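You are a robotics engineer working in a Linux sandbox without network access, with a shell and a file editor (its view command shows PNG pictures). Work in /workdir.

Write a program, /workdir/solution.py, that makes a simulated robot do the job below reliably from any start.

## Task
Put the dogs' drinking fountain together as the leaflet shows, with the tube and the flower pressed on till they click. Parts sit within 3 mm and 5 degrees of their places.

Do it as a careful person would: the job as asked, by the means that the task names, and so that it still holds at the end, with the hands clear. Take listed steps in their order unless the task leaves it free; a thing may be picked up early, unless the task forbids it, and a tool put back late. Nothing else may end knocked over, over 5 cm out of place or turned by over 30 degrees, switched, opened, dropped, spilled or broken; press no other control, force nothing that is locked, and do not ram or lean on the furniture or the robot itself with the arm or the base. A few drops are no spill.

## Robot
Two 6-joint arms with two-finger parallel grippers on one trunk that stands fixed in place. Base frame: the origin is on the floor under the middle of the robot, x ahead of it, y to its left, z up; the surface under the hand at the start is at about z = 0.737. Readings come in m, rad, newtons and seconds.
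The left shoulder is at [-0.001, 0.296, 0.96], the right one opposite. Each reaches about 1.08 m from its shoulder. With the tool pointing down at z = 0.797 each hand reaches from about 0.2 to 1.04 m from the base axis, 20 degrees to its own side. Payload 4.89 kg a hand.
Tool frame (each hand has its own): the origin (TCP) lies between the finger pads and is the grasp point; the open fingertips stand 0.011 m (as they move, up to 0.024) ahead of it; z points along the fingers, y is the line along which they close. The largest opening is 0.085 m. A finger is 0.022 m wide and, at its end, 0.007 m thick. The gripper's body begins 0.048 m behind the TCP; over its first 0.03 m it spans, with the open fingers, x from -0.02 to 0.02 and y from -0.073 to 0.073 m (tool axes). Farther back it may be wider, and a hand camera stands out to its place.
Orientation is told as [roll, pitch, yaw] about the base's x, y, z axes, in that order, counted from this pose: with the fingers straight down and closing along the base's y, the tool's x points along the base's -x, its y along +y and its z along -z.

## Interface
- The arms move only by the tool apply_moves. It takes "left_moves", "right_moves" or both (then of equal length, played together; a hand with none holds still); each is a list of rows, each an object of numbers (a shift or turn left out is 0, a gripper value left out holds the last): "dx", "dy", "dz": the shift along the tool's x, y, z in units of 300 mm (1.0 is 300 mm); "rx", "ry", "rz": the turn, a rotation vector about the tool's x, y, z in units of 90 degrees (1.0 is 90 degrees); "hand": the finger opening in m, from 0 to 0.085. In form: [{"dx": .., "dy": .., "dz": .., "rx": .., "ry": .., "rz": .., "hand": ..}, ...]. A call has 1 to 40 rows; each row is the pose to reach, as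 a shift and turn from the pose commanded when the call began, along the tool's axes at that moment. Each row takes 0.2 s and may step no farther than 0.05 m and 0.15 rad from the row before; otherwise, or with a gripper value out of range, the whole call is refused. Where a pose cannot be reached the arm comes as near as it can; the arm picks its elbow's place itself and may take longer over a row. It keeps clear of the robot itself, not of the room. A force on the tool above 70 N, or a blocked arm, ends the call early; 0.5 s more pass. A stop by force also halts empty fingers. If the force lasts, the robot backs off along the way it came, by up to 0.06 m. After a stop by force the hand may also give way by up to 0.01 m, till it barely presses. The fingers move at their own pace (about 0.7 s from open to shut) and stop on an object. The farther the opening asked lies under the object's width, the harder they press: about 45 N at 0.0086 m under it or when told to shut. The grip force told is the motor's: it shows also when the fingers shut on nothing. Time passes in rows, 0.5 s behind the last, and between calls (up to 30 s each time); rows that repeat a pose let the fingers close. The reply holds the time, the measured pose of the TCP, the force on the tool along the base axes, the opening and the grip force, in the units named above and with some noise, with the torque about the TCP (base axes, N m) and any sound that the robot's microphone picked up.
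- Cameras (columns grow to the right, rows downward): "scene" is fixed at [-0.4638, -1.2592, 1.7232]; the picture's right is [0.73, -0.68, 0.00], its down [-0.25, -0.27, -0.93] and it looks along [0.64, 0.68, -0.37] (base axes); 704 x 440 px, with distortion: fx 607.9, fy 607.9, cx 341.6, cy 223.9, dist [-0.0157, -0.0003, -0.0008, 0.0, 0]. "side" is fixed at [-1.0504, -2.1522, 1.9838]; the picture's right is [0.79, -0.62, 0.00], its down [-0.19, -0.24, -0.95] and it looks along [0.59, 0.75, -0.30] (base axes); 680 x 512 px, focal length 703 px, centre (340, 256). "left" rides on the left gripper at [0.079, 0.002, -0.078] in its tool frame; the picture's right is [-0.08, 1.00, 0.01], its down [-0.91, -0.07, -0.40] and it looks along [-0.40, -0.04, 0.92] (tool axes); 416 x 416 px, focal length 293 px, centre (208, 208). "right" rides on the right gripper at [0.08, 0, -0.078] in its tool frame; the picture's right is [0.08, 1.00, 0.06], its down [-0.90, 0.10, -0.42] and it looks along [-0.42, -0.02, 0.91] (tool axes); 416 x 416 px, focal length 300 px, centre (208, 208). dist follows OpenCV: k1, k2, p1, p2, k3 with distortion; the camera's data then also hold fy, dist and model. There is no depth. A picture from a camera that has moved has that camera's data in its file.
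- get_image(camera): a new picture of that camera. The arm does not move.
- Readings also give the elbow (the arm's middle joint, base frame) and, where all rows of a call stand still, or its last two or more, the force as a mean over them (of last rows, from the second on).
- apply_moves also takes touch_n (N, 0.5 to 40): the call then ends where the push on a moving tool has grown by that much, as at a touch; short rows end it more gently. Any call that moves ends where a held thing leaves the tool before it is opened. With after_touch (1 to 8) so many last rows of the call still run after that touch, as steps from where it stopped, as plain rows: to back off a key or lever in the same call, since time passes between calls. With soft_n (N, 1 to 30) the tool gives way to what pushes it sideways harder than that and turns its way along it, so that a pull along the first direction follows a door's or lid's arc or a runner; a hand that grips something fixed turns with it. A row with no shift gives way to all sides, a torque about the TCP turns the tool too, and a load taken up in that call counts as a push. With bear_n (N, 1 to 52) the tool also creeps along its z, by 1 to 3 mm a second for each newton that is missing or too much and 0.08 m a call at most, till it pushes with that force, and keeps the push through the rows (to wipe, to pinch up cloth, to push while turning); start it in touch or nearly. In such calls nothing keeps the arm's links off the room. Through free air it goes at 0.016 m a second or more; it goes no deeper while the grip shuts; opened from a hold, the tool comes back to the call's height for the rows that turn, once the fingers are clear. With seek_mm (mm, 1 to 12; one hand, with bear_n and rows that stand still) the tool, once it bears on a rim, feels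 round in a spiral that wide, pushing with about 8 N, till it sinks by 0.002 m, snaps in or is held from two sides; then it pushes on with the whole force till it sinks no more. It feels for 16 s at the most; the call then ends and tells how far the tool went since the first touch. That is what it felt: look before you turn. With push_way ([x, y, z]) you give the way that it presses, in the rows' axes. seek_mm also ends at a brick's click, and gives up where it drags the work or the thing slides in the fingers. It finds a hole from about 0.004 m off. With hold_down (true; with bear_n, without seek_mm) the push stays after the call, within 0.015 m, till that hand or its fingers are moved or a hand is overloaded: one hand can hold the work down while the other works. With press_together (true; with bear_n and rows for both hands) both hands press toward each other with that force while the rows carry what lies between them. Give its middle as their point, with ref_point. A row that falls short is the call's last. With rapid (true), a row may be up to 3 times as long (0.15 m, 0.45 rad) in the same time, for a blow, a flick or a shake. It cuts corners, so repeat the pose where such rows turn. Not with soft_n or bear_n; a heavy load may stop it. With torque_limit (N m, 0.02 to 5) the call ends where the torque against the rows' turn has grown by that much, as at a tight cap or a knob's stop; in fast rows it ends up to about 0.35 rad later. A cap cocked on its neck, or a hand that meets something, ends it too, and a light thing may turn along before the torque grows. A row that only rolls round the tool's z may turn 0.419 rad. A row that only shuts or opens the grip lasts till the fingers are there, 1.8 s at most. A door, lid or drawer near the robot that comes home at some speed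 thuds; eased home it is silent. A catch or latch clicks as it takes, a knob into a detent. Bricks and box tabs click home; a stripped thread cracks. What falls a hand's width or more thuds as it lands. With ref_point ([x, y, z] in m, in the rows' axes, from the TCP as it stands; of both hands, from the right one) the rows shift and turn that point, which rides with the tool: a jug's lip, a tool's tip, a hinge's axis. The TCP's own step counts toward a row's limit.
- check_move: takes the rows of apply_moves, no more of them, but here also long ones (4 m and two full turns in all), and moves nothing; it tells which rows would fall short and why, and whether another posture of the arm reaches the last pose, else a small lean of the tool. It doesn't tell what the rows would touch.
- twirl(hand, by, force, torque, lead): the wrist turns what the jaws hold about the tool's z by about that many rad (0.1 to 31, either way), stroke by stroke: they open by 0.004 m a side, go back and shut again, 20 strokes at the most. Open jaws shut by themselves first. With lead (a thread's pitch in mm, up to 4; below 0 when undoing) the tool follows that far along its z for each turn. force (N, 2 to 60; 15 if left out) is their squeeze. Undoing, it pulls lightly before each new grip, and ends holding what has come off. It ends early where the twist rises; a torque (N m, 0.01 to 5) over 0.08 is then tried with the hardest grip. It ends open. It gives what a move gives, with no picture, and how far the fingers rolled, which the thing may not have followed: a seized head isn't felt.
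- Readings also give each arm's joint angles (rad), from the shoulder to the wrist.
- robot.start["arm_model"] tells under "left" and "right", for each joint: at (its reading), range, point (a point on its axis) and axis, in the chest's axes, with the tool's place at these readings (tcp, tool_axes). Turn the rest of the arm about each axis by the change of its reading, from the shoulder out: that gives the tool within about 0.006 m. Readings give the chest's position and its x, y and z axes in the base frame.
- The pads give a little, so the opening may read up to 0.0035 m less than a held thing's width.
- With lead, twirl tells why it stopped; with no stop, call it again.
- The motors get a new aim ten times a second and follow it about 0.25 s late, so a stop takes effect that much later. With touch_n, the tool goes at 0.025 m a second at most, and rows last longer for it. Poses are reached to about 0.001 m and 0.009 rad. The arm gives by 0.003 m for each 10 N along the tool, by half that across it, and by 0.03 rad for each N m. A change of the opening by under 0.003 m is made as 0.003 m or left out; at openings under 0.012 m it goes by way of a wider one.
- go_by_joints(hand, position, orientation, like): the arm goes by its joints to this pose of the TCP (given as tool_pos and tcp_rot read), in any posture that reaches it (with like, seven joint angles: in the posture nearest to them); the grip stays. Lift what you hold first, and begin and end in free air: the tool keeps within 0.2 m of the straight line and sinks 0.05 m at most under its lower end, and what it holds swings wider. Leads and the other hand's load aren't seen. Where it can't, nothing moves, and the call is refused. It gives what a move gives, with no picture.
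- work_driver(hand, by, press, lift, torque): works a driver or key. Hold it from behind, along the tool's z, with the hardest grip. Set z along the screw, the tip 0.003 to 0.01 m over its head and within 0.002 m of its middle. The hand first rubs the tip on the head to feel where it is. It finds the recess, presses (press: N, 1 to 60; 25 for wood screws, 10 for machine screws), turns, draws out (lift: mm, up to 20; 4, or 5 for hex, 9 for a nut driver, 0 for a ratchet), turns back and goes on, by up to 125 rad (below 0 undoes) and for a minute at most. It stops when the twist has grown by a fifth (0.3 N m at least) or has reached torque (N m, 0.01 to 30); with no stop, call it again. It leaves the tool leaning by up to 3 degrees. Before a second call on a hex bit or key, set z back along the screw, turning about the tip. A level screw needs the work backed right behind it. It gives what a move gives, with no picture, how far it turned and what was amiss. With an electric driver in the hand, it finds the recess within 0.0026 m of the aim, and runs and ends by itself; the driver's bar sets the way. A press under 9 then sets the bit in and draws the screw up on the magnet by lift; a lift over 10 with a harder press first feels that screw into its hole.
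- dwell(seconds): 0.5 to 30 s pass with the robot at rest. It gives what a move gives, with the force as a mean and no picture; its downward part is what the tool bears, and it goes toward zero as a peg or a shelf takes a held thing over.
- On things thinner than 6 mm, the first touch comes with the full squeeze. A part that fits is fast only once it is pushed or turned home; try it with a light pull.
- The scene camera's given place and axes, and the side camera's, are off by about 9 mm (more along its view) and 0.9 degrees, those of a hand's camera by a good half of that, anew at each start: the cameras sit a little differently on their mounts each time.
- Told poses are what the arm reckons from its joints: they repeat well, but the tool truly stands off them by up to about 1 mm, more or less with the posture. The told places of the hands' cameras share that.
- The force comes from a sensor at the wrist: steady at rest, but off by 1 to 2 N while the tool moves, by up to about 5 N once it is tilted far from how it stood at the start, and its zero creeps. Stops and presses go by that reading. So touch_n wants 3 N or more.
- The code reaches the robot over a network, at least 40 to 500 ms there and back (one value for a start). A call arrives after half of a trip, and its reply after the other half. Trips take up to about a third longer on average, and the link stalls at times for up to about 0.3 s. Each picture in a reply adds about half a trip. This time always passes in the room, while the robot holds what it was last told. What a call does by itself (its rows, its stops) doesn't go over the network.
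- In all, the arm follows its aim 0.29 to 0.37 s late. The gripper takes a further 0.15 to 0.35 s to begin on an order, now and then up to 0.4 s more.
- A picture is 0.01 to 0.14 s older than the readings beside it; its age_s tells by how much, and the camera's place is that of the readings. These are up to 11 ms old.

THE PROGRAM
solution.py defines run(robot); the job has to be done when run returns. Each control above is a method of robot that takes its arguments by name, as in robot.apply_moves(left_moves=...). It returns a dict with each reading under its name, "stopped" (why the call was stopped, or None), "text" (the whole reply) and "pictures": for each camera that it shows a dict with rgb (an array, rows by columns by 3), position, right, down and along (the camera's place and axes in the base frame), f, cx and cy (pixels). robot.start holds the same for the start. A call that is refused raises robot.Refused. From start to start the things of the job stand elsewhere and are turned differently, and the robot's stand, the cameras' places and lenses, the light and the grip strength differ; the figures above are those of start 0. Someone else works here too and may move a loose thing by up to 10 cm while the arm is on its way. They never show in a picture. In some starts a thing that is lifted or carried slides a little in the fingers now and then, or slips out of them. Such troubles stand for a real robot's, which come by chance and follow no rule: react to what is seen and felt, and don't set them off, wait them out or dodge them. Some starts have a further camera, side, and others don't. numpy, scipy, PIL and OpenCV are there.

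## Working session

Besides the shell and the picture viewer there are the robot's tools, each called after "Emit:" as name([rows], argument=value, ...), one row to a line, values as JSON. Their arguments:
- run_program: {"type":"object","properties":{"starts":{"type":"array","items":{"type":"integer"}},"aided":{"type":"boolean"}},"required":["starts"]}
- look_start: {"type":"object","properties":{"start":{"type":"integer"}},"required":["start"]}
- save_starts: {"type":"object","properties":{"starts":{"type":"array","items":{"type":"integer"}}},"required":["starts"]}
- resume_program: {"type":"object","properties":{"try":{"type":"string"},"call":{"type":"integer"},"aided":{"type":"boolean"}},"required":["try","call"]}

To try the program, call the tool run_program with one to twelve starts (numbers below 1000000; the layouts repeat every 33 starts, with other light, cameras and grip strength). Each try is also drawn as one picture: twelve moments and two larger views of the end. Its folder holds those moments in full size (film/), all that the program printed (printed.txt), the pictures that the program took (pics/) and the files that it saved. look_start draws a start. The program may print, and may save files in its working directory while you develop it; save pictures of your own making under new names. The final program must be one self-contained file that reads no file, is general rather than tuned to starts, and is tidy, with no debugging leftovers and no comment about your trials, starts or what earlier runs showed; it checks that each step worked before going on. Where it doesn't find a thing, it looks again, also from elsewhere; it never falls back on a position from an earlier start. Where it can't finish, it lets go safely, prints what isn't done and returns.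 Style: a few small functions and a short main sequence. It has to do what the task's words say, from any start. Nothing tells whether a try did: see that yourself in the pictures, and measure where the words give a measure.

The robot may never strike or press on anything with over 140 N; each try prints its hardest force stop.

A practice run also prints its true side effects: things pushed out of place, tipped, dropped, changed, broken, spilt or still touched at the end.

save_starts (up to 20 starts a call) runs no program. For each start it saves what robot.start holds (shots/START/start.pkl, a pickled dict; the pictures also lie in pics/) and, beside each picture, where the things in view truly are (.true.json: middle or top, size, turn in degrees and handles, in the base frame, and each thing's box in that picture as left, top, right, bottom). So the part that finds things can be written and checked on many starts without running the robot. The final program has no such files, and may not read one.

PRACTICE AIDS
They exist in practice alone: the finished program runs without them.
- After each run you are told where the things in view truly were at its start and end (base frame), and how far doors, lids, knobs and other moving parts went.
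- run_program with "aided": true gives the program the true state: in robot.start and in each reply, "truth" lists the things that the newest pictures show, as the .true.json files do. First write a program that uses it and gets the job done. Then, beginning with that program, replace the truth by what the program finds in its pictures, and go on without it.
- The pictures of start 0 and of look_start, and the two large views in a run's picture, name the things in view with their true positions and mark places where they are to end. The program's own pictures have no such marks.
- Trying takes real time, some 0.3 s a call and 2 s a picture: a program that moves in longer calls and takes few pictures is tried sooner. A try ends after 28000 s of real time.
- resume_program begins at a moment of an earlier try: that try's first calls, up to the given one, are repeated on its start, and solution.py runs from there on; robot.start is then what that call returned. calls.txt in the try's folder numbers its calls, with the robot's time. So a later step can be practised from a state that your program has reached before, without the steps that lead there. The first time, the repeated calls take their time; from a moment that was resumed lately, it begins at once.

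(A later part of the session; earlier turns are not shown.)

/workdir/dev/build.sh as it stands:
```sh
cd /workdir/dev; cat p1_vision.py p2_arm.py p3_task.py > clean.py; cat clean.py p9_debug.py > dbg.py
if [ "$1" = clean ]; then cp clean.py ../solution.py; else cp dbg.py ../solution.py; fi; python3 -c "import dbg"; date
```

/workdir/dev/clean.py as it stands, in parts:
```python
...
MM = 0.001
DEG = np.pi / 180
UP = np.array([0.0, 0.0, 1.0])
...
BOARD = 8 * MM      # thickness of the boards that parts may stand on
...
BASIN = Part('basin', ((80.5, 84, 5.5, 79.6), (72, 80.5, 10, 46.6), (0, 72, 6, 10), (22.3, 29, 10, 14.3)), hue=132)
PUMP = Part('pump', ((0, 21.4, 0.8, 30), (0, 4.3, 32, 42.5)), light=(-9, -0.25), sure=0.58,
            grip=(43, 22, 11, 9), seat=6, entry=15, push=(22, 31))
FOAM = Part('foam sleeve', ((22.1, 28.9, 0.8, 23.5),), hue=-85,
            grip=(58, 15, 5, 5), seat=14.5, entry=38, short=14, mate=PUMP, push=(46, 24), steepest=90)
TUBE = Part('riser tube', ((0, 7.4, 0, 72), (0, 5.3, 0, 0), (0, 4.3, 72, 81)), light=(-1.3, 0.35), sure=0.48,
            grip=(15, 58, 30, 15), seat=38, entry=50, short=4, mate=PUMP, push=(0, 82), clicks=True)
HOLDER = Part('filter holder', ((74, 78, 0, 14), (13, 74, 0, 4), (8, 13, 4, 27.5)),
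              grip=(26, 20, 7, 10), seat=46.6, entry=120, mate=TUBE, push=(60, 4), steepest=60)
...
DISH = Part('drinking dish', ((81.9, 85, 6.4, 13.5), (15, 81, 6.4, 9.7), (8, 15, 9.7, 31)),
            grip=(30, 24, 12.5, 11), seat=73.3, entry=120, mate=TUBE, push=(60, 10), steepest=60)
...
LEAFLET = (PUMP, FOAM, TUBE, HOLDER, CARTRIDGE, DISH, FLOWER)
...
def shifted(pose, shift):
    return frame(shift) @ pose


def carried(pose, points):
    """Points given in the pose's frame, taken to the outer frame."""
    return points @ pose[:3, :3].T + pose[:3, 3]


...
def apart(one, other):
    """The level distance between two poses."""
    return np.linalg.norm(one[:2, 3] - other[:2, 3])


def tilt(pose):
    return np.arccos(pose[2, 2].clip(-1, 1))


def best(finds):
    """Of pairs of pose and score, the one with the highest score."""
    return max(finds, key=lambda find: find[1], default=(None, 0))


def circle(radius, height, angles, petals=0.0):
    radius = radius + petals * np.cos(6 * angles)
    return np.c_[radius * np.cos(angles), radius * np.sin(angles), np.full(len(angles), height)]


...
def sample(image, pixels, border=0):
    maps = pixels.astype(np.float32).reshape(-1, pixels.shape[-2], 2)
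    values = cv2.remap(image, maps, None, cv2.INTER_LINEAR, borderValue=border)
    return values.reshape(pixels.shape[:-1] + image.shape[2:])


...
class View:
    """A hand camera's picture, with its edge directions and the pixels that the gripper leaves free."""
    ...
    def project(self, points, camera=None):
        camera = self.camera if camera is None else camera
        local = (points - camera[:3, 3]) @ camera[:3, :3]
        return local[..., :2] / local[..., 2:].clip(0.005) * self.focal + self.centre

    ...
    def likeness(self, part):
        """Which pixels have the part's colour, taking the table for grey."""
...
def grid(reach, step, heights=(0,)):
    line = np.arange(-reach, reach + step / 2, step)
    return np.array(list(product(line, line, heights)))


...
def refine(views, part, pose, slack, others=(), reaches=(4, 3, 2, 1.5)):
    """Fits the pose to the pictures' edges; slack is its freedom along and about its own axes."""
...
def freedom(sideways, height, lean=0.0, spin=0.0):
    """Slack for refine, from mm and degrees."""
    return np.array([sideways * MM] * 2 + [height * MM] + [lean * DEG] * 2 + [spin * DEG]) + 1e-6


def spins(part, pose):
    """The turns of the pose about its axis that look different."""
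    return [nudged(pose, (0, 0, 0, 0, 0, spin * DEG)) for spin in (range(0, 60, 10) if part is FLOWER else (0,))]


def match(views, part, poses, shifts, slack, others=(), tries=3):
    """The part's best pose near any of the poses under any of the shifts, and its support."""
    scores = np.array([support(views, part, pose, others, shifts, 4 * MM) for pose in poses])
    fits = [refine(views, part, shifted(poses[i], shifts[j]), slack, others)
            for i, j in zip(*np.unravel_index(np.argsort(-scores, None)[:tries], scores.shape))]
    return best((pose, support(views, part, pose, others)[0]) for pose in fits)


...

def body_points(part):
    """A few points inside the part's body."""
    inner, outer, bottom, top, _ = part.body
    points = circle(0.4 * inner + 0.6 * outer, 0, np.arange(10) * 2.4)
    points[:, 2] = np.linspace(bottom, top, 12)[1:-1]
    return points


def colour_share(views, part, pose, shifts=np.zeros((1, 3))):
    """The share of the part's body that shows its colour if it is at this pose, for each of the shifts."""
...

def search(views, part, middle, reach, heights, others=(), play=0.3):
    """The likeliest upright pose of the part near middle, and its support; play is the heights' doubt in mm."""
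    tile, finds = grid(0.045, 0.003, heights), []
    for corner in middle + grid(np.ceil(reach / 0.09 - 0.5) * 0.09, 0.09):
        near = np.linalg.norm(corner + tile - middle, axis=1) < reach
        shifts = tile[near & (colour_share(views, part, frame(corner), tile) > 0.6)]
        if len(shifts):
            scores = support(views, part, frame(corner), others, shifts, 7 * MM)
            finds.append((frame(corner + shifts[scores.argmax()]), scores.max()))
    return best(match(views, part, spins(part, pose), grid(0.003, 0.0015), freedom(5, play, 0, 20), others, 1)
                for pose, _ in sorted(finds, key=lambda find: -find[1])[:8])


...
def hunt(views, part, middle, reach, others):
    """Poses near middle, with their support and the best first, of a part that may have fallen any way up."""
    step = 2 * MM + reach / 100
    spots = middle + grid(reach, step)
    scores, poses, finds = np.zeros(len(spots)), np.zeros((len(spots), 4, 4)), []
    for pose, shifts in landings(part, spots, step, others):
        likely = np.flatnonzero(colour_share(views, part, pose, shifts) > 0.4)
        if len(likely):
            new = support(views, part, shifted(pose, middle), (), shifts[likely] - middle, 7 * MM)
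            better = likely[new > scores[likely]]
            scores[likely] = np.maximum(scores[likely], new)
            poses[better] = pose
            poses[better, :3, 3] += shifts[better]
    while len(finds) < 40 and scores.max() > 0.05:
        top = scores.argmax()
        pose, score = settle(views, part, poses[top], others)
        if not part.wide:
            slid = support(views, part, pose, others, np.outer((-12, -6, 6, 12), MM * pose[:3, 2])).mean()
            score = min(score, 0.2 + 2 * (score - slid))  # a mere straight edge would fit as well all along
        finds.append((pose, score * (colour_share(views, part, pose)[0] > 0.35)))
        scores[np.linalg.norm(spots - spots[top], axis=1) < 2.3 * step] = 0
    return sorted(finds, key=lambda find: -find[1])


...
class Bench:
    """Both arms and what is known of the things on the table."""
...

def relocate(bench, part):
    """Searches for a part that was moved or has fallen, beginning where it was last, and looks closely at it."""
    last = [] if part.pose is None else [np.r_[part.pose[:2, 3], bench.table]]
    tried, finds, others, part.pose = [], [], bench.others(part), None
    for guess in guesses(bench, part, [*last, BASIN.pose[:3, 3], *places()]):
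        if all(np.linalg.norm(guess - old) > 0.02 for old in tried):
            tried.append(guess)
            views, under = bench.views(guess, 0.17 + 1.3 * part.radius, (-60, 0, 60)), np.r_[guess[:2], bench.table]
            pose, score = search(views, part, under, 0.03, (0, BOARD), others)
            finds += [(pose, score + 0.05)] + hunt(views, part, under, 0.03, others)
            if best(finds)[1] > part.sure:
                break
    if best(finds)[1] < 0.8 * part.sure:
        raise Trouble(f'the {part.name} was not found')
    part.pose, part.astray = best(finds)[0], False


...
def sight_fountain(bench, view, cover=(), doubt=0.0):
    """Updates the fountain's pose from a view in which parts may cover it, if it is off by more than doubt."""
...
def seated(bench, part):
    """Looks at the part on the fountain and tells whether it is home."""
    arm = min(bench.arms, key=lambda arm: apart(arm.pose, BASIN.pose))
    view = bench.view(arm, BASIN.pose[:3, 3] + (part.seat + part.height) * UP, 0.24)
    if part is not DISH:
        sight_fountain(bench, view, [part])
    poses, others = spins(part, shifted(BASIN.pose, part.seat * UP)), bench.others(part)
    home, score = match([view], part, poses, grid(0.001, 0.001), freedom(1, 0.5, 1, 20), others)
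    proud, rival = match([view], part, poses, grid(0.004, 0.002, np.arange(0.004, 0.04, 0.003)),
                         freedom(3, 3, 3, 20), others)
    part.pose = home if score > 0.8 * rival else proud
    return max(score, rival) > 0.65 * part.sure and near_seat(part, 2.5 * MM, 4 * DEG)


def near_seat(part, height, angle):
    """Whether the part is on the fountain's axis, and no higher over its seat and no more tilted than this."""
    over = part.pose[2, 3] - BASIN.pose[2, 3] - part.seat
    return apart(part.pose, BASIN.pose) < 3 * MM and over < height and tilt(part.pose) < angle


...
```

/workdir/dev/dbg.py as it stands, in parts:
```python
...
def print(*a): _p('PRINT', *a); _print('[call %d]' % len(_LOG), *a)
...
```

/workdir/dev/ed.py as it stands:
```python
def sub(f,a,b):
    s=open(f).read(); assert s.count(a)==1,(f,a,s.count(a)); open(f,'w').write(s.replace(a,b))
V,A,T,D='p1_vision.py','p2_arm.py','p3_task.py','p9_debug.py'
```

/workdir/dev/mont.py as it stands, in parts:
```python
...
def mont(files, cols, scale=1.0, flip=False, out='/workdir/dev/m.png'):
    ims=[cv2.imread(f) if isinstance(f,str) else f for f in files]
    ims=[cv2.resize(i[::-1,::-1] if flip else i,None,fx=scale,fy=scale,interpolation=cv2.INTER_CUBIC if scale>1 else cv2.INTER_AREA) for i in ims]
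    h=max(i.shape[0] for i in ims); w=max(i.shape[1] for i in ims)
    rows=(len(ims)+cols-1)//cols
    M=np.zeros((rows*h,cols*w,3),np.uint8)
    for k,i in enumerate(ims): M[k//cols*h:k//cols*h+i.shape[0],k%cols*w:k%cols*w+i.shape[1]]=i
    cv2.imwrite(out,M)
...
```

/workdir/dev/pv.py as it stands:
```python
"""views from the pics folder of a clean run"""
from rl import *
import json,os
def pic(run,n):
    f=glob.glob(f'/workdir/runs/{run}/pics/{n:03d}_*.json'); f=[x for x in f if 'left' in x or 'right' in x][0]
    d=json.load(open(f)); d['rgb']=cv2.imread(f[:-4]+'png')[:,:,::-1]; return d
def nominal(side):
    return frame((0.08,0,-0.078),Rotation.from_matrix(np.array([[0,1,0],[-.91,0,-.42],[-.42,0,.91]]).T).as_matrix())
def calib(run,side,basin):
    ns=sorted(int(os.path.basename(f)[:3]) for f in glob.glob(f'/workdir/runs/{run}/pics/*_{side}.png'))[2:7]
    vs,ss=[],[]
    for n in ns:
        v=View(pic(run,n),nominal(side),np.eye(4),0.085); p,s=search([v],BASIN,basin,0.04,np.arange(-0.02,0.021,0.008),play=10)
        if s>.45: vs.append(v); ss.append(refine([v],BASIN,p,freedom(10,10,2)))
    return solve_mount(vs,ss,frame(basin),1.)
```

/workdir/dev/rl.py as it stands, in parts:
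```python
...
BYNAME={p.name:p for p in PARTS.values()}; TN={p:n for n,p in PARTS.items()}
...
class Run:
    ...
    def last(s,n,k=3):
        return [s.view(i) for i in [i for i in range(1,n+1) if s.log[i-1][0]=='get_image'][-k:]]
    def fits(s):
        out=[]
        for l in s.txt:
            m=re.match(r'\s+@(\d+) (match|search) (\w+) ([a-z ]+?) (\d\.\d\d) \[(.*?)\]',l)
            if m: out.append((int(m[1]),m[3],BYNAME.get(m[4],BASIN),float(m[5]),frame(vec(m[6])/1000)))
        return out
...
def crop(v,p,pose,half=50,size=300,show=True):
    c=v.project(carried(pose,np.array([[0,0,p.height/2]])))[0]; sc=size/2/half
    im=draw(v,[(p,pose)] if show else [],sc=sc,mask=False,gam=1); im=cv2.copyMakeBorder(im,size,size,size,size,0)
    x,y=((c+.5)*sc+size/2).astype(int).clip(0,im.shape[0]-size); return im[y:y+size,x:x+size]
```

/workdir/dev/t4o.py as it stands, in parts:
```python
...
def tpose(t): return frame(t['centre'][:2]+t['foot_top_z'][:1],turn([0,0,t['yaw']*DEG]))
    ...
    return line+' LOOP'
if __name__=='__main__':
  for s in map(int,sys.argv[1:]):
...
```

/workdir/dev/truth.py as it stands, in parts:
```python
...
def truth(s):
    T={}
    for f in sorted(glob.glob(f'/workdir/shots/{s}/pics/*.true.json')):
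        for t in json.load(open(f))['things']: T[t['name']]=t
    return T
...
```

View /workdir/dev/m.png

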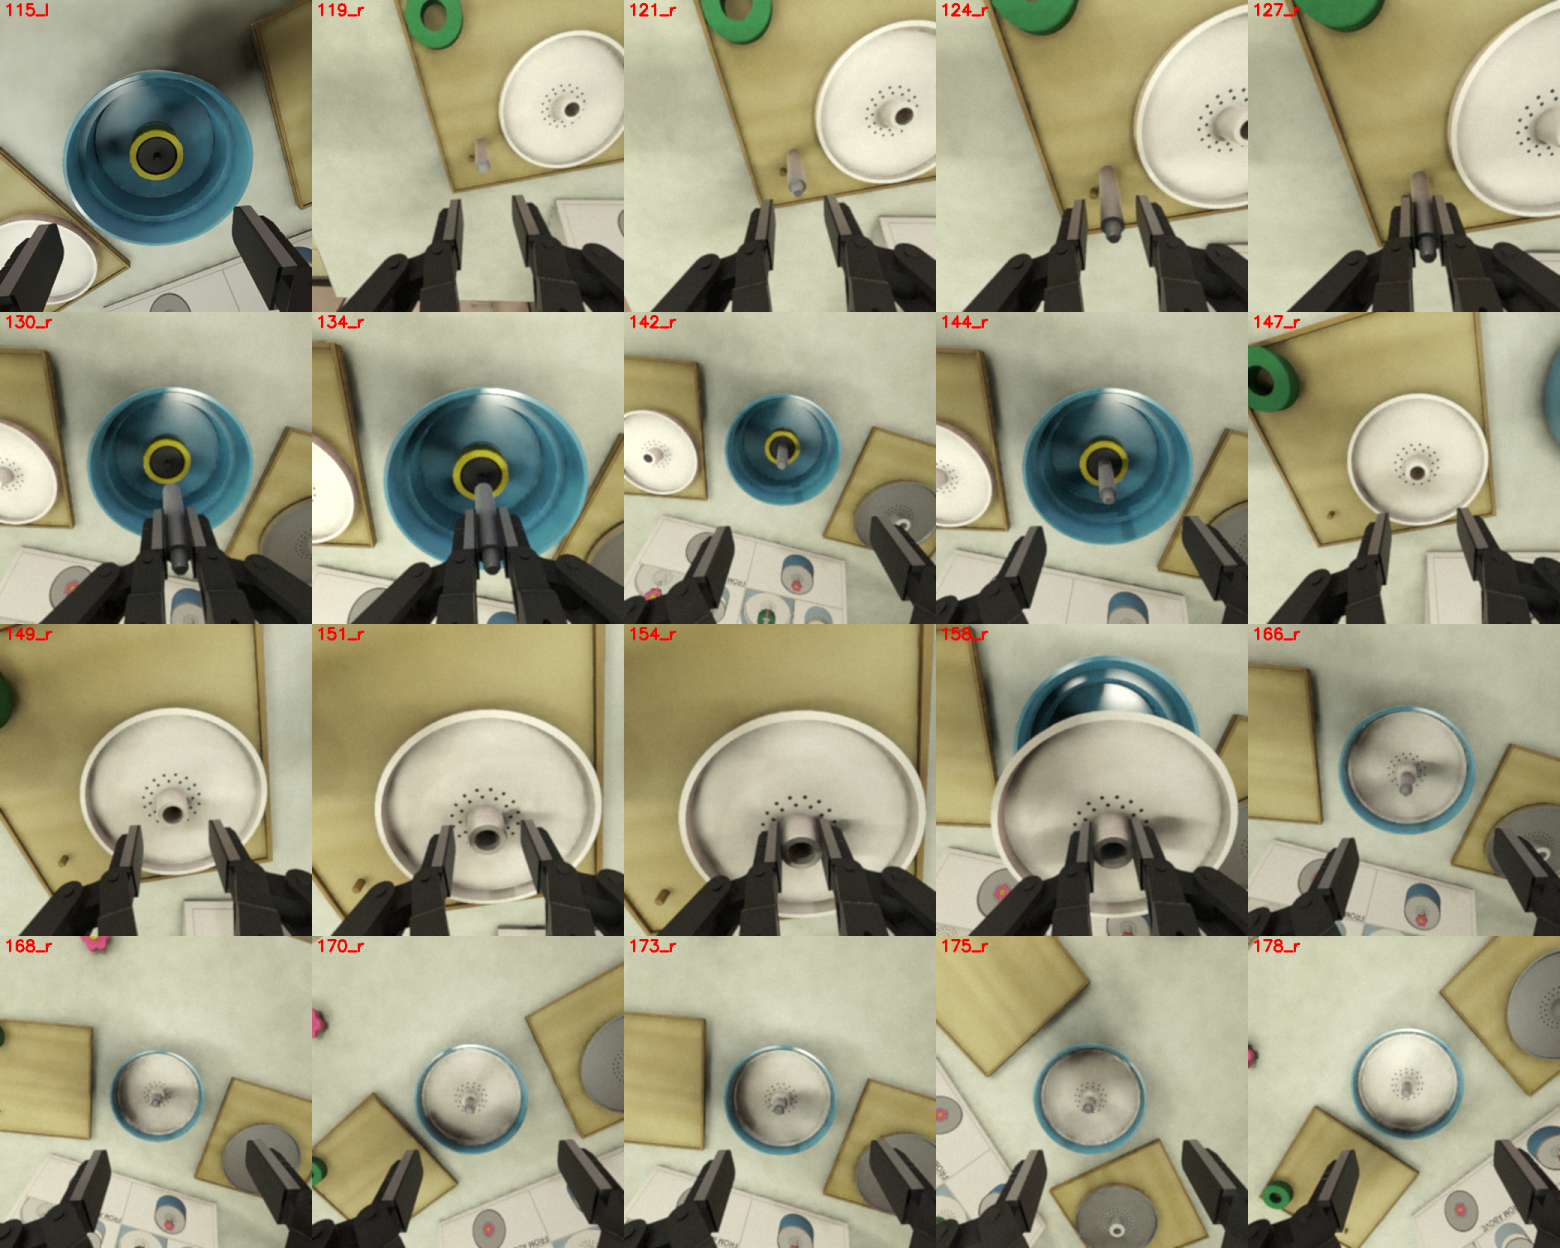

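```bash
cd /workdir/dev; cat > q.py <<'E'
from pv import *
import types
R='026_start129'
c,b=calib(R,'right',np.array([.751,-.06,.734])); BASIN.pose=b; print(b[:3,3]*1000)
others=[BASIN,PUMP,FOAM,TUBE]
for p in others[1:]: p.pose=shifted(b,p.seat*UP)
part=HOLDER; part.pose=shifted(b,part.seat*UP)
bench=Bench.__new__(Bench); bench.fitted=others; bench.table=b[2,3]
view=View(pic(R,166),nominal('right'),c,.085); print('noise',view.noise)
sight_fountain(bench,view,[part]); print(BASIN.pose[:3,3]*1000)
poses=[shifted(BASIN.pose,part.seat*UP)]
def d(p): return '%s t%.1f'%((p[:3,3]-poses[0][:3,3])*1000,tilt(p)/DEG)
home,score=match([view], part, poses, grid(0.001, 0.001), freedom(1, 0.5, 1, 20), others)
proud,rival=match([view], part, poses, grid(0.004, 0.002, np.arange(0.004, 0.04, 0.003)),freedom(3, 3, 3, 20), others)
print(score,d(home),rival,d(proud))
ims=[crop(view,part,p,100,500,s) for p,s in ((home,0),(home,1),(proud,1))]
for ns in ((170,173,175),(178,180,182)):
    vs=[View(pic(R,n),nominal('right'),c,.085) for n in ns]
    print('home',match(vs, part, poses, grid(0.001, 0.001), freedom(1, 0.5, 1, 20), others)[1])
    p,s=search(vs,part,b[:3,3],.03,(0,BOARD),others); print('search',s,d(p))
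    f=hunt(vs,part,b[:3,3],.03,others)
    for p,s in f[:4]: print('  ',round(s,2),d(p))
ims+=[crop(v,part,f[0][0],100,500) for v in vs]
mont(ims,3)
E
python3 q.py; cat > q2.py <<'E'
import glob,re,collections,numpy as np
S=collections.defaultdict(list)
for f in sorted(glob.glob('../runs/02[0-5]*/log.txt')):
    L=[l for l in open(f) if ' seated ' in l]
    for a,b in zip(L,L[1:]):
        m,n=[re.match(r'\s+@(\d+) match seated ([a-z ]+?) (\d\.\d\d) .*err \[(.*?)\]',x) for x in (a,b)]
        if m and n and m[1]==n[1] and np.abs(np.array(m[4].split(),float)).max()<3: S[m[2]].append((float(m[3]),float(m[3])/max(float(n[3]),.01),f.split('/')[2]))
for k,v in S.items(): print(k,len(v),'home',[x[0] for x in sorted(v)[:6]],'median',np.median([x[0] for x in v]),'ratio',sorted(round(x[1],2) for x in v)[:6])
E
python3 q2.py
```

```text
[750.33 -60.22 733.34]
noise 2.04268741607666
[750.3  -60.26 733.34]
0.5252346713097326 [-0.35  0.17  0.06] t0.1 0.655569432633202 [-4.14 -0.37 12.89] t0.5
home 0.46060855920988514
search 0.10844517050912576 [-23.89 -12.84 -46.6 ] t0.0
   0.63 [-5.77 -2.39 31.42] t6.0
   0.61 [-5.45  1.39 30.81] t9.1
   0.61 [-2.63 -1.46 35.22] t9.3
   0.55 [-2.05  2.27 43.48] t16.3
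home 0.45201981066870894
search 0.09616330869929889 [-21.99  -8.17 -46.6 ] t0.0
   0.66 [-3.49 -3.18 34.6 ] t5.6
   0.66 [-1.5   0.41 30.35] t8.6
   0.63 [-2.13 -0.4  33.66] t4.9
   0.55 [ 0.32  0.34 46.79] t15.0
pump 55 home [0.46, 0.47, 0.49, 0.5, 0.5, 0.5] median 0.56 ratio [0.94, 0.95, 0.95, 0.97, 0.97, 0.98]
foam sleeve 55 home [0.8, 0.81, 0.81, 0.81, 0.81, 0.81] median 0.82 ratio [0.99, 0.99, 0.99, 1.0, 1.0, 1.0]
riser tube 52 home [0.39, 0.41, 0.41, 0.44, 0.46, 0.51] median 0.57 ratio [0.95, 0.96, 0.98, 1.0, 1.0, 1.0]
filter holder 51 home [0.5, 0.53, 0.56, 0.57, 0.58, 0.58] median 0.63 ratio [0.83, 0.87, 0.87, 0.88, 0.9, 0.91]
cartridge 51 home [0.65, 0.66, 0.66, 0.67, 0.67, 0.67] median 0.7 ratio [0.9, 0.91, 0.91, 0.91, 0.92, 0.92]
drinking dish 50 home [0.68, 0.68, 0.7, 0.7, 0.71, 0.72] median 0.77 ratio [0.97, 0.97, 0.99, 0.99, 0.99, 0.99]
flower 61 home [0.66, 0.68, 0.69, 0.69, 0.7, 0.71] median 0.73 ratio [0.9, 0.99, 0.99, 1.0, 1.0, 1.0]
```

View /workdir/dev/m.png

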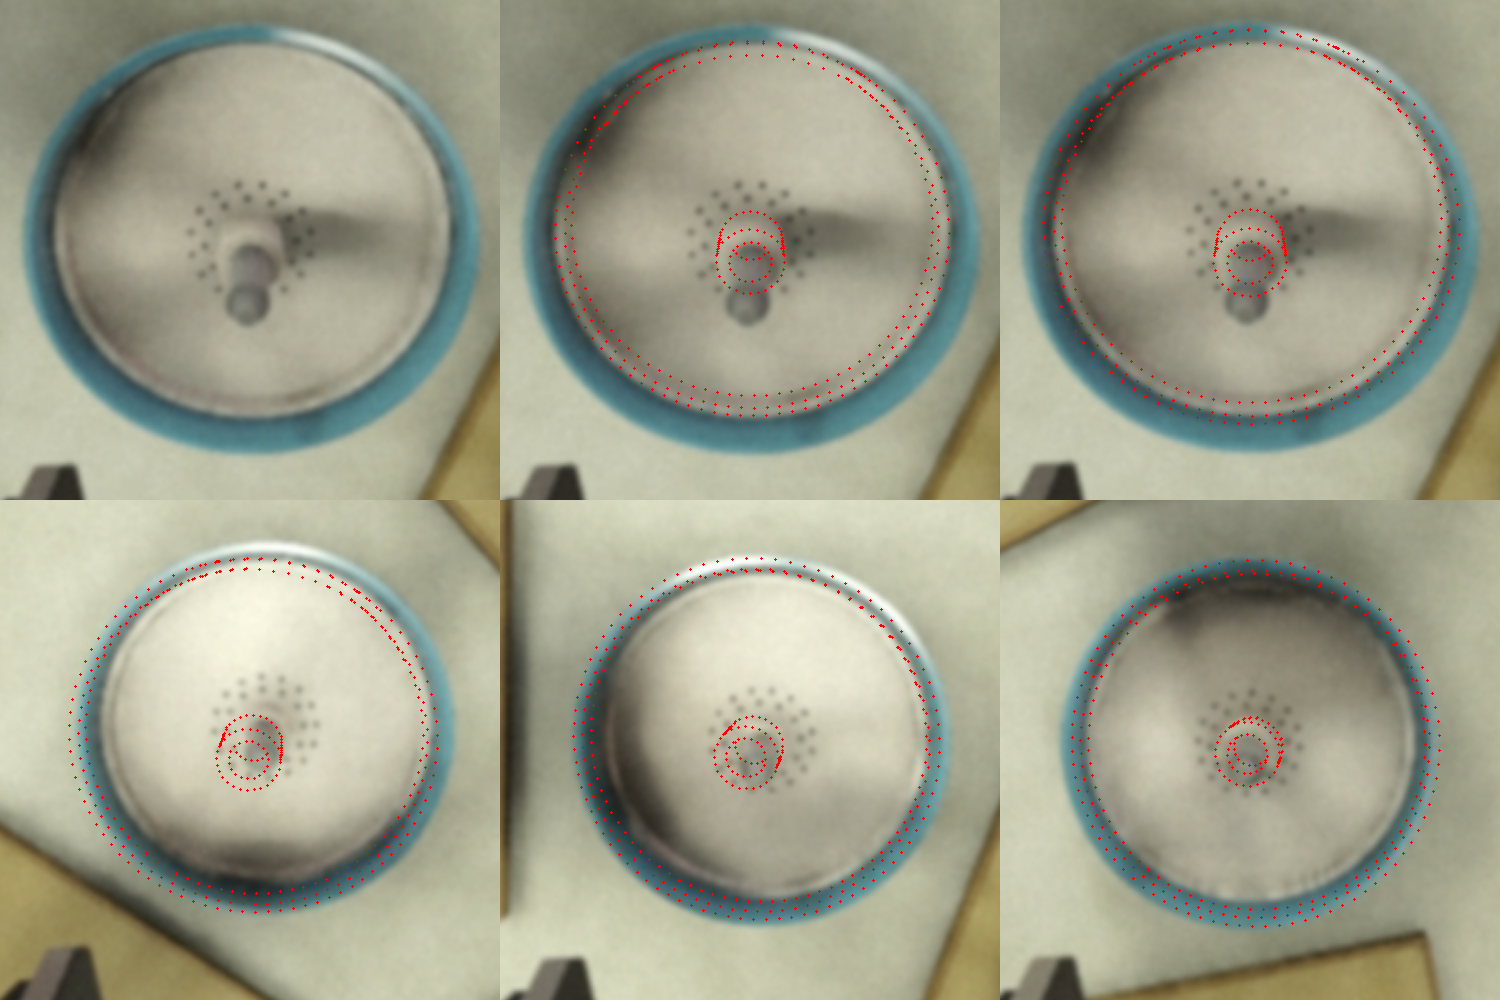

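```bash
cd /workdir/dev; cat > h1.py <<'E'
from pv import *
out=[]
def pack(v): return dict(image=v.image.astype(np.float16),free=v.free.astype(np.uint8),camera=v.camera,focal=v.focal,centre=v.centre,noise=v.noise,edges=v.edges.astype(np.float16))
for d in sorted(glob.glob('../runs/02[0-5]*/log.pkl')):
    name=d.split('/')[2]; R=Run(name); F=R.fits(); seen=set()
    for i,(n,who,p,s,pose) in enumerate(F):
        if p not in (HOLDER,DISH) or (n,who,p) in seen or who not in ('seated','survey','relocate'): continue
        seen.add((n,who,p))
        if who=='survey' and s<.5: continue
        b=[x[4] for x in F[:i] if x[2] is BASIN][-1]
        vs=R.last(n,{'seated':1,'survey':2,'relocate':3}[who]); t=[v.truth[p] for v in vs if p in v.truth]
        if not t: continue
        tp=tpose(t[0],p)
        if apart(tp,pose)>.04: continue
        out.append((name,n,who,p.name,b,pose,tp,[pack(v) for v in vs]))
pickle.dump(out,open('wide.pkl','wb')); print(len(out))
E
time python3 h1.py
```

```text
303
real	0m19.209s
user	0m12.249s
sys	0m3.262s
```

```bash
cd /workdir/dev; cat > h2.py <<'E'
from pv import *
import collections
from functools import cache
def unpack(d):
    v=View.__new__(View); v.__dict__.update(d)
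    for k in ('image','free','edges'): setattr(v,k,d[k].astype(np.float32))
    v.likeness=cache(v.likeness); return v
def share(vs,part,pose,r,z):
    like=seen=0
    for v in vs:
        px=v.project(carried(pose,circle(r*MM,z*MM,np.arange(20)*2.4)))[None]; f=sample(v.free,px,1)
        like+=(sample(v.likeness(part),px)*f).sum(); seen+=f.sum()
    return like/(seen+1e-9)
def cases():
    D=pickle.load(open('wide.pkl','rb'))
    R='026_start129'; c,b=calib(R,'right',np.array([.751,-.06,.734])); h=shifted(b,HOLDER.seat*UP)
    for who,ns in (('seated',(166,)),('relocate',(170,173,175)),('relocate',(178,180,182))):
        yield R,ns[0],who,HOLDER,b,h,h,[View(pic(R,n),nominal('right'),c,.085) for n in ns]
    for name,n,who,p,b,pose,tp,vs in D: yield name,n,who,BYNAME[p],b,pose,tp,[unpack(v) for v in vs]
def stack(b,p):
    o=[BASIN]+list(LEAFLET[:LEAFLET.index(p)])
    for q in o: q.pose=shifted(b,q.seat*UP)
    return o
if __name__=='__main__':
  for name,n,who,p,b,pose,tp,vs in cases():
    if p is not HOLDER or who!='seated': continue
    o=stack(b,p); poses=[shifted(b,p.seat*UP)]
    home,score=match(vs,p,poses,grid(0.001,0.001),freedom(1,0.5,1,20),o)
    proud,rival=match(vs,p,poses,grid(0.004,0.002,np.arange(0.004,0.04,0.003)),freedom(3,3,3,20),o)
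    ax,r2=match(vs,p,poses,grid(0.001,0.001,np.arange(0.004,0.04,0.003)),freedom(.3,3,3,20),o)
    if score/rival<.96: print(name,'%.2f %.2f ax %.2f %.0f'%(score,score/rival,score/r2,(ax-home)[2,3]*1000),(proud-home)[:3,3]*1000,np.array([share(vs,p,q,r,14) for q in (home,proud) for r in (74,76)]))
E
python3 h2.py
```

```text
026_start129 0.52 0.80 ax 0.94 10 [-3.84 -0.56 12.81] [1.   1.   0.91 0.34]
020_start30 0.58 0.93 ax 1.06 10 [-5.38 -3.99 31.  ] [1.   1.   0.2  0.07]
020_start49 0.62 0.90 ax 1.03 10 [-4.36 -0.58 20.08] [1.   1.   0.27 0.02]
021_start34 0.53 0.94 ax 1.12 6 [-5.87 -1.13 10.96] [1.   1.   0.96 0.2 ]
021_start41 0.56 0.87 ax 0.99 10 [-4.48 -0.21 11.87] [1.   1.   0.98 0.26]
022_start33 0.64 0.94 ax 1.06 10 [-3.75  0.7  12.7 ] [1.   1.   0.47 0.05]
022_start44 0.60 0.90 ax 0.93 28 [-5.27  1.16 23.24] [1.   1.   0.32 0.14]
022_start47 0.68 0.95 ax 1.06 9 [-5.55 -1.31 15.48] [1.   1.   0.53 0.08]
022_start48 0.63 0.92 ax 1.05 9 [-4.46 -0.92 13.15] [1.   1.   0.5  0.07]
022_start51 0.63 0.94 ax 1.04 10 [-4.78 -1.73 22.34] [1.   1.   0.45 0.37]
023_start58 0.59 0.93 ax 1.00 7 [-5.    1.59 12.59] [1.   1.   0.97 0.18]
023_start60 0.58 0.91 ax 1.04 10 [-4.79 -0.86 11.16] [1.   1.   0.98 0.19]
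023_start61 0.63 0.92 ax 1.01 9 [-5.02 -0.83 15.93] [1.   1.   0.41 0.1 ]
023_start62 0.62 0.88 ax 1.03 9 [-4.1  -0.69 12.45] [1.   1.   0.85 0.23]
023_start65 0.64 0.94 ax 1.09 10 [-4.73  0.45 12.17] [1.   1.   0.55 0.05]
023_start68 0.66 0.93 ax 1.08 9 [-4.49 -1.16 12.24] [1.   1.   0.96 0.36]
025_start116 0.58 0.95 ax 1.08 10 [-5.41  2.05 12.19] [1.   0.97 0.78 0.09]
025_start117 0.50 0.84 ax 0.98 30 [-4.18 -5.17 30.69] [1.   1.   0.23 0.14]
025_start118 0.58 0.92 ax 1.00 10 [-4.31  0.85 12.5 ] [1.   1.   0.9  0.21]
025_start122 0.58 0.87 ax 0.96 9 [-4.09  0.02 11.56] [1.   1.   0.99 0.2 ]
```

```bash
cd /workdir/dev; cat > h3.py <<'E'
from h2 import *
S=collections.defaultdict(list)
RZ={HOLDER:((74,14),(75,14),(76,14),(76,7)),DISH:((74,10),(77,10),(79,10),(81,13))}
for name,n,who,p,b,pose,tp,vs in cases():
    if who=='relocate':
        pose=refine(vs,p,tp,freedom(2,2,2))
    sh=[min(share(vs,p,shifted(pose,(x*MM,y*MM,0)),r,z) for x in (-1.5,1.5) for y in (-1.5,1.5)) for r,z in RZ[p]]
    S[p.name,who].append(sh)
    if p is HOLDER and apart(tp,b)<.003:
        o=stack(b,DISH); q,s=match(vs,DISH,[shifted(b,DISH.seat*UP)],grid(0.001,0.001),freedom(1,0.5,1,20),o)
        S['absent dish',who].append([share(vs,DISH,q,r,z) for r,z in RZ[DISH]]+[s])
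for k,v in S.items(): print(k,len(v)); print(np.percentile(v,[0,5,50,100],axis=0).T)
E
python3 h3.py
```

```text
('filter holder', 'seated') 52
[[0.8  0.9  1.   1.  ]
 [0.76 0.83 1.   1.  ]
 [0.72 0.76 0.95 1.  ]
 [0.7  0.73 0.91 1.  ]]
('absent dish', 'seated') 52
[[0.3  0.35 0.39 0.45]
 [0.25 0.25 0.3  0.4 ]
 [0.18 0.2  0.25 0.44]
 [0.47 0.54 0.66 0.81]
 [0.39 0.42 0.47 0.54]]
('filter holder', 'relocate') 20
[[0.72 0.81 1.   1.  ]
 [0.73 0.8  1.   1.  ]
 [0.71 0.79 1.   1.  ]
 [0.74 0.76 0.99 1.  ]]
('absent dish', 'relocate') 2
[[0.46 0.46 0.47 0.48]
 [0.31 0.32 0.33 0.35]
 [0.17 0.17 0.21 0.24]
 [0.51 0.51 0.54 0.57]
 [0.55 0.55 0.56 0.58]]
('drinking dish', 'survey') 80
[[1.   1.   1.   1.  ]
 [0.94 1.   1.   1.  ]
 [0.79 0.96 1.   1.  ]
 [0.92 0.98 1.   1.  ]]
('filter holder', 'survey') 78
[[1.   1.   1.   1.  ]
 [1.   1.   1.   1.  ]
 [0.98 0.99 1.   1.  ]
 [0.7  0.76 0.98 1.  ]]
('drinking dish', 'seated') 50
[[1.   1.   1.   1.  ]
 [1.   1.   1.   1.  ]
 [0.98 0.99 1.   1.  ]
 [0.96 0.97 1.   1.  ]]
('drinking dish', 'relocate') 26
[[0.78 0.78 1.   1.  ]
 [0.72 0.76 1.   1.  ]
 [0.71 0.73 1.   1.  ]
 [0.7  0.75 0.99 1.  ]]
```

```bash
cd /workdir/dev; cat > e.py <<'E'
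from ed import *
sub(V,'''def body_points(part):
    """A few points inside the part's body."""
''','''def body_points(part):
    """A few points in the part's body; near the rim for the two discs, whose edges the basin's can pass for."""
    if part in (HOLDER, DISH):
        return circle(HOLDER.radius - 2 * MM, part.rings[0, 3], np.arange(20) * 2.4)
''')
sub(V,'''def search(views,''','''def vetted(views, part, pose, score):
    """The find as it is, or with no support if too little of the part's colour shows there."""
    return pose, score * (colour_share(views, part, pose)[0] > (0.5 if part.wide else 0.35))


def search(views,''')
sub(V,"finds.append((pose, score * (colour_share(views, part, pose)[0] > 0.35)))","finds.append(vetted(views, part, pose, score))")
E
python3 e.py; sh build.sh; cat > h4.py <<'E'
from h2 import *
S=collections.defaultdict(list)
for d in sorted(glob.glob('../runs/0[12]*/log.pkl')):
    name=d.split('/')[2]; R=Run(name); F=R.fits(); seen=set()
    for i,(n,who,p,s,pose) in enumerate(F):
        if who!='seated' or n in seen or p is BASIN: continue
        seen.add(n); b=[x[4] for x in F[:i] if x[2] is BASIN][-1]; v=R.view(n)
        if p not in v.truth or BASIN not in v.truth or np.abs(tpose(v.truth[p],p)[:3,3]-tpose(v.truth[BASIN],BASIN)[:3,3]-p.seat*UP).max()>.003: continue
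        for q in LEAFLET[LEAFLET.index(p):][:2]:
            o=stack(b,q); h,s=match([v],q,spins(q,shifted(b,q.seat*UP)),grid(0.001,0.001),freedom(1,0.5,1,20),o)
            S[q.name,'there' if q is p else 'absent'].append((s,colour_share([v],q,h)[0]))
for k in sorted(S): v=np.array(S[k]); print(k,len(v),'score',np.percentile(v[:,0],[0,5,50,100]),'colour',np.percentile(v[:,1],[0,5,50,100]))
E
python3 h4.py
```

```text
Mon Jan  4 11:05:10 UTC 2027
('cartridge', 'absent') 77 score [-0.07 -0.03  0.03  0.14] colour [0. 0. 0. 0.]
('cartridge', 'there') 72 score [0.65 0.66 0.69 0.73] colour [0.61 0.68 0.7  0.78]
('drinking dish', 'absent') 72 score [0.37 0.4  0.45 0.52] colour [0.19 0.22 0.28 0.51]
('drinking dish', 'there') 73 score [0.05 0.69 0.77 0.83] colour [0.79 0.92 0.93 0.93]
('filter holder', 'absent') 82 score [0.22 0.26 0.33 0.49] colour [0.   0.   0.02 0.14]
('filter holder', 'there') 77 score [0.5  0.56 0.63 0.69] colour [0.74 0.75 0.93 0.93]
('flower', 'absent') 73 score [0.01 0.02 0.07 0.18] colour [0. 0. 0. 0.]
('flower', 'there') 88 score [0.63 0.68 0.73 0.77] colour [0.77 0.78 0.8  0.87]
('foam sleeve', 'absent') 89 score [0.19 0.24 0.35 0.47] colour [0. 0. 0. 0.]
('foam sleeve', 'there') 86 score [0.8  0.81 0.82 0.84] colour [0.53 0.61 0.78 0.78]
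('pump', 'there') 89 score [0.46 0.49 0.56 0.66] colour [0.61 0.63 0.77 0.87]
('riser tube', 'absent') 86 score [-0.18 -0.15 -0.11 -0.04] colour [0.   0.01 0.35 0.46]
('riser tube', 'there') 82 score [0.17 0.44 0.57 0.64] colour [0.85 0.87 0.87 0.87]
```

```bash
cd /workdir/dev; cat > e.py <<'E'
from ed import *
sub(V,"(0.5 if part.wide else 0.35)","(0.55 if part.wide else 0.35)")
sub(T,'''def relocate(bench, part):''','''def on_seat(views, part, others):
    """The part's best pose on its seat, and its support, with a bonus for being where it belongs."""
    poses = spins(part, shifted(BASIN.pose, part.seat * UP))
    pose, score = match(views, part, poses, grid(0.001, 0.001), freedom(1, 0.5, 1, 20), others)
    return vetted(views, part, pose, 1.25 * score)


def relocate(bench, part):''')
sub(T,"finds += [(pose, score + 0.05)] + hunt(","finds += [(pose, score + 0.05), on_seat(views, part, others)] + hunt(")
sub(T,'''    home, score = match([view], part, poses, grid(0.001, 0.001), freedom(1, 0.5, 1, 20), others)
    proud, rival = match([view], part, poses, grid(0.004, 0.002, np.arange(0.004, 0.04, 0.003)),
                         freedom(3, 3, 3, 20), others)
    part.pose = home if score > 0.8 * rival else proud
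    return max(score, rival) > 0.65 * part.sure and near_seat(part, 2.5 * MM, 4 * DEG)
''','''    proud = match([view], part, poses, grid(0.004, 0.002, np.arange(0.004, 0.04, 0.003)), freedom(3, 3, 3, 20), others)
    part.pose, score = best([on_seat([view], part, others), vetted([view], part, *proud)])
    return score > 0.7 * part.sure and near_seat(part, 2.5 * MM, 4 * DEG)
''')
E
python3 e.py; sed -i 's/^_CHANCE = .*/_CHANCE = 0.0/' p9_debug.py; sh build.sh; awk 'length>120' clean.py; cat > h5.py <<'E'
from h2 import *
for name,n,who,p,b,pose,tp,vs in cases():
    if who!='relocate' and not name.startswith('026'): continue
    o=stack(b,p); u=np.r_[tp[:2,3],b[2,3]]
    def d(f): return 'None' if f[0] is None else '%.2f %s %.0f'%(f[1],((f[0]-tp)[:3,3]*1000).round(),tilt(np.linalg.inv(tp)@f[0])/DEG)
    print(name,p.name[-6:],'tt%.0f'%(tilt(tp)/DEG),'| seat %.2f'%on_seat(vs,p,o)[1],'| hunt',d(best(hunt(vs,p,u,.03,o))))
E
time python3 h5.py
```

```text
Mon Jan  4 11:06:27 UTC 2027
Still running in the background as job /tmp/bash_jobs.1000/aae629e80522 (pid 9505).
```

```bash
cat /tmp/bash_jobs.1000/aae629e80522/stdout | sed 's/  */ /g; s/_start/_/'; cat /tmp/bash_jobs.1000/aae629e80522/stderr
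```

```text
Mon Jan 4 11:06:27 UTC 2027
026_129 holder tt0 | seat 0.65 | hunt 0.40 [-16. -6. 21.] 45
026_129 holder tt0 | seat 0.57 | hunt 0.48 [-14. -1. 45.] 33
026_129 holder tt0 | seat 0.56 | hunt 0.56 [-4. 4. 48.] 16
020_21 g dish tt0 | seat 0.00 | hunt 0.80 [-0. -1. -1.] 0
020_21 g dish tt0 | seat 0.00 | hunt 0.80 [ 0. -0. -0.] 0
020_21 g dish tt0 | seat 0.00 | hunt 0.79 [ 0. -0. -0.] 0
020_21 g dish tt0 | seat 0.00 | hunt 0.80 [-0. -1. -0.] 0
020_21 g dish tt0 | seat 0.00 | hunt 0.80 [-0. -1. -0.] 0
020_21 g dish tt0 | seat 0.00 | hunt 0.79 [-1. -1. -0.] 0
020_21 g dish tt0 | seat 0.00 | hunt 0.79 [-1. -1. -1.] 0
020_21 g dish tt0 | seat 0.00 | hunt 0.80 [-0. -0. -0.] 0
020_21 g dish tt0 | seat 0.00 | hunt 0.79 [ 0. -1. -1.] 0
020_22 g dish tt0 | seat 0.00 | hunt 0.83 [ 0. -1. -1.] 0
020_30 holder tt0 | seat 0.00 | hunt 0.81 [ 1. 1. -1.] 0
020_30 holder tt0 | seat 0.00 | hunt 0.77 [ 0. 0. -1.] 0
020_49 holder tt0 | seat 0.00 | hunt 0.83 [ 0. -0. 0.] 0
020_49 holder tt0 | seat 0.00 | hunt 0.84 [-0. -0. 1.] 0
020_49 g dish tt0 | seat 0.00 | hunt 0.82 [0. 2. 1.] 8
021_31 holder tt0 | seat 0.00 | hunt 0.73 [-4. 5. 2.] 28
021_31 g dish tt0 | seat 0.00 | hunt 0.83 [ 0. 0. -0.] 1
021_34 holder tt0 | seat 0.00 | hunt 0.74 [0. 0. 0.] 0
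021_36 holder tt0 | seat 0.00 | hunt 0.77 [-2. -1. -1.] 8
021_38 holder tt0 | seat 0.00 | hunt 0.78 [-0. -0. -0.] 0
021_39 g dish tt0 | seat 0.00 | hunt 0.82 [ 1. -1. 1.] 0
021_40 g dish tt0 | seat 0.00 | hunt 0.68 [-4. 6. 2.] 30
021_41 g dish tt0 | seat 0.36 | hunt 0.75 [ 8. -5. 3.] 36
021_42 holder tt0 | seat 0.00 | hunt 0.69 [ 1. 1. -0.] 0
023_59 g dish tt0 | seat 0.00 | hunt 0.84 [-1. 1. 1.] 1
023_59 g dish tt0 | seat 0.00 | hunt 0.85 [-0. 0. 1.] 1
023_60 holder tt0 | seat 0.00 | hunt 0.78 [0. 0. 1.] 2
023_61 holder tt0 | seat 0.00 | hunt 0.81 [ 0. 0. -0.] 0
023_64 g dish tt0 | seat 0.00 | hunt 0.76 [-5. -8. 2.] 31
023_65 holder tt0 | seat 0.00 | hunt 0.79 [ 0. -0. -0.] 2
023_68 holder tt0 | seat 0.00 | hunt 0.83 [0. 1. 1.] 0
023_68 holder tt0 | seat 0.00 | hunt 0.83 [-0. 1. 1.] 0
025_113 g dish tt0 | seat 0.00 | hunt 0.83 [0. 0. 0.] 2
025_114 g dish tt0 | seat 0.00 | hunt 0.79 [ 0. -1. 0.] 2
025_115 g dish tt0 | seat 0.00 | hunt 0.73 [1. 2. 1.] 8
025_115 g dish tt0 | seat 0.00 | hunt 0.74 [1. 2. 1.] 8
025_115 g dish tt0 | seat 0.00 | hunt 0.74 [1. 2. 1.] 8
025_116 holder tt0 | seat 0.00 | hunt 0.66 [-3. -8. 2.] 33
025_116 g dish tt0 | seat 0.00 | hunt 0.79 [ 0. 0. -1.] 2
025_117 holder tt0 | seat 0.00 | hunt 0.71 [-0. 2. 0.] 2
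025_117 g dish tt0 | seat 0.00 | hunt 0.76 [-3. -6. 1.] 30
025_118 holder tt0 | seat 0.00 | hunt 0.70 [ 0. -1. 0.] 2
025_121 g dish tt0 | seat 0.00 | hunt 0.82 [ 0. 0. -0.] 2
025_122 holder tt0 | seat 0.00 | hunt 0.78 [-0. 0. 0.] 2

real	10m35.306s
user	10m41.645s
sys	0m5.537s
```

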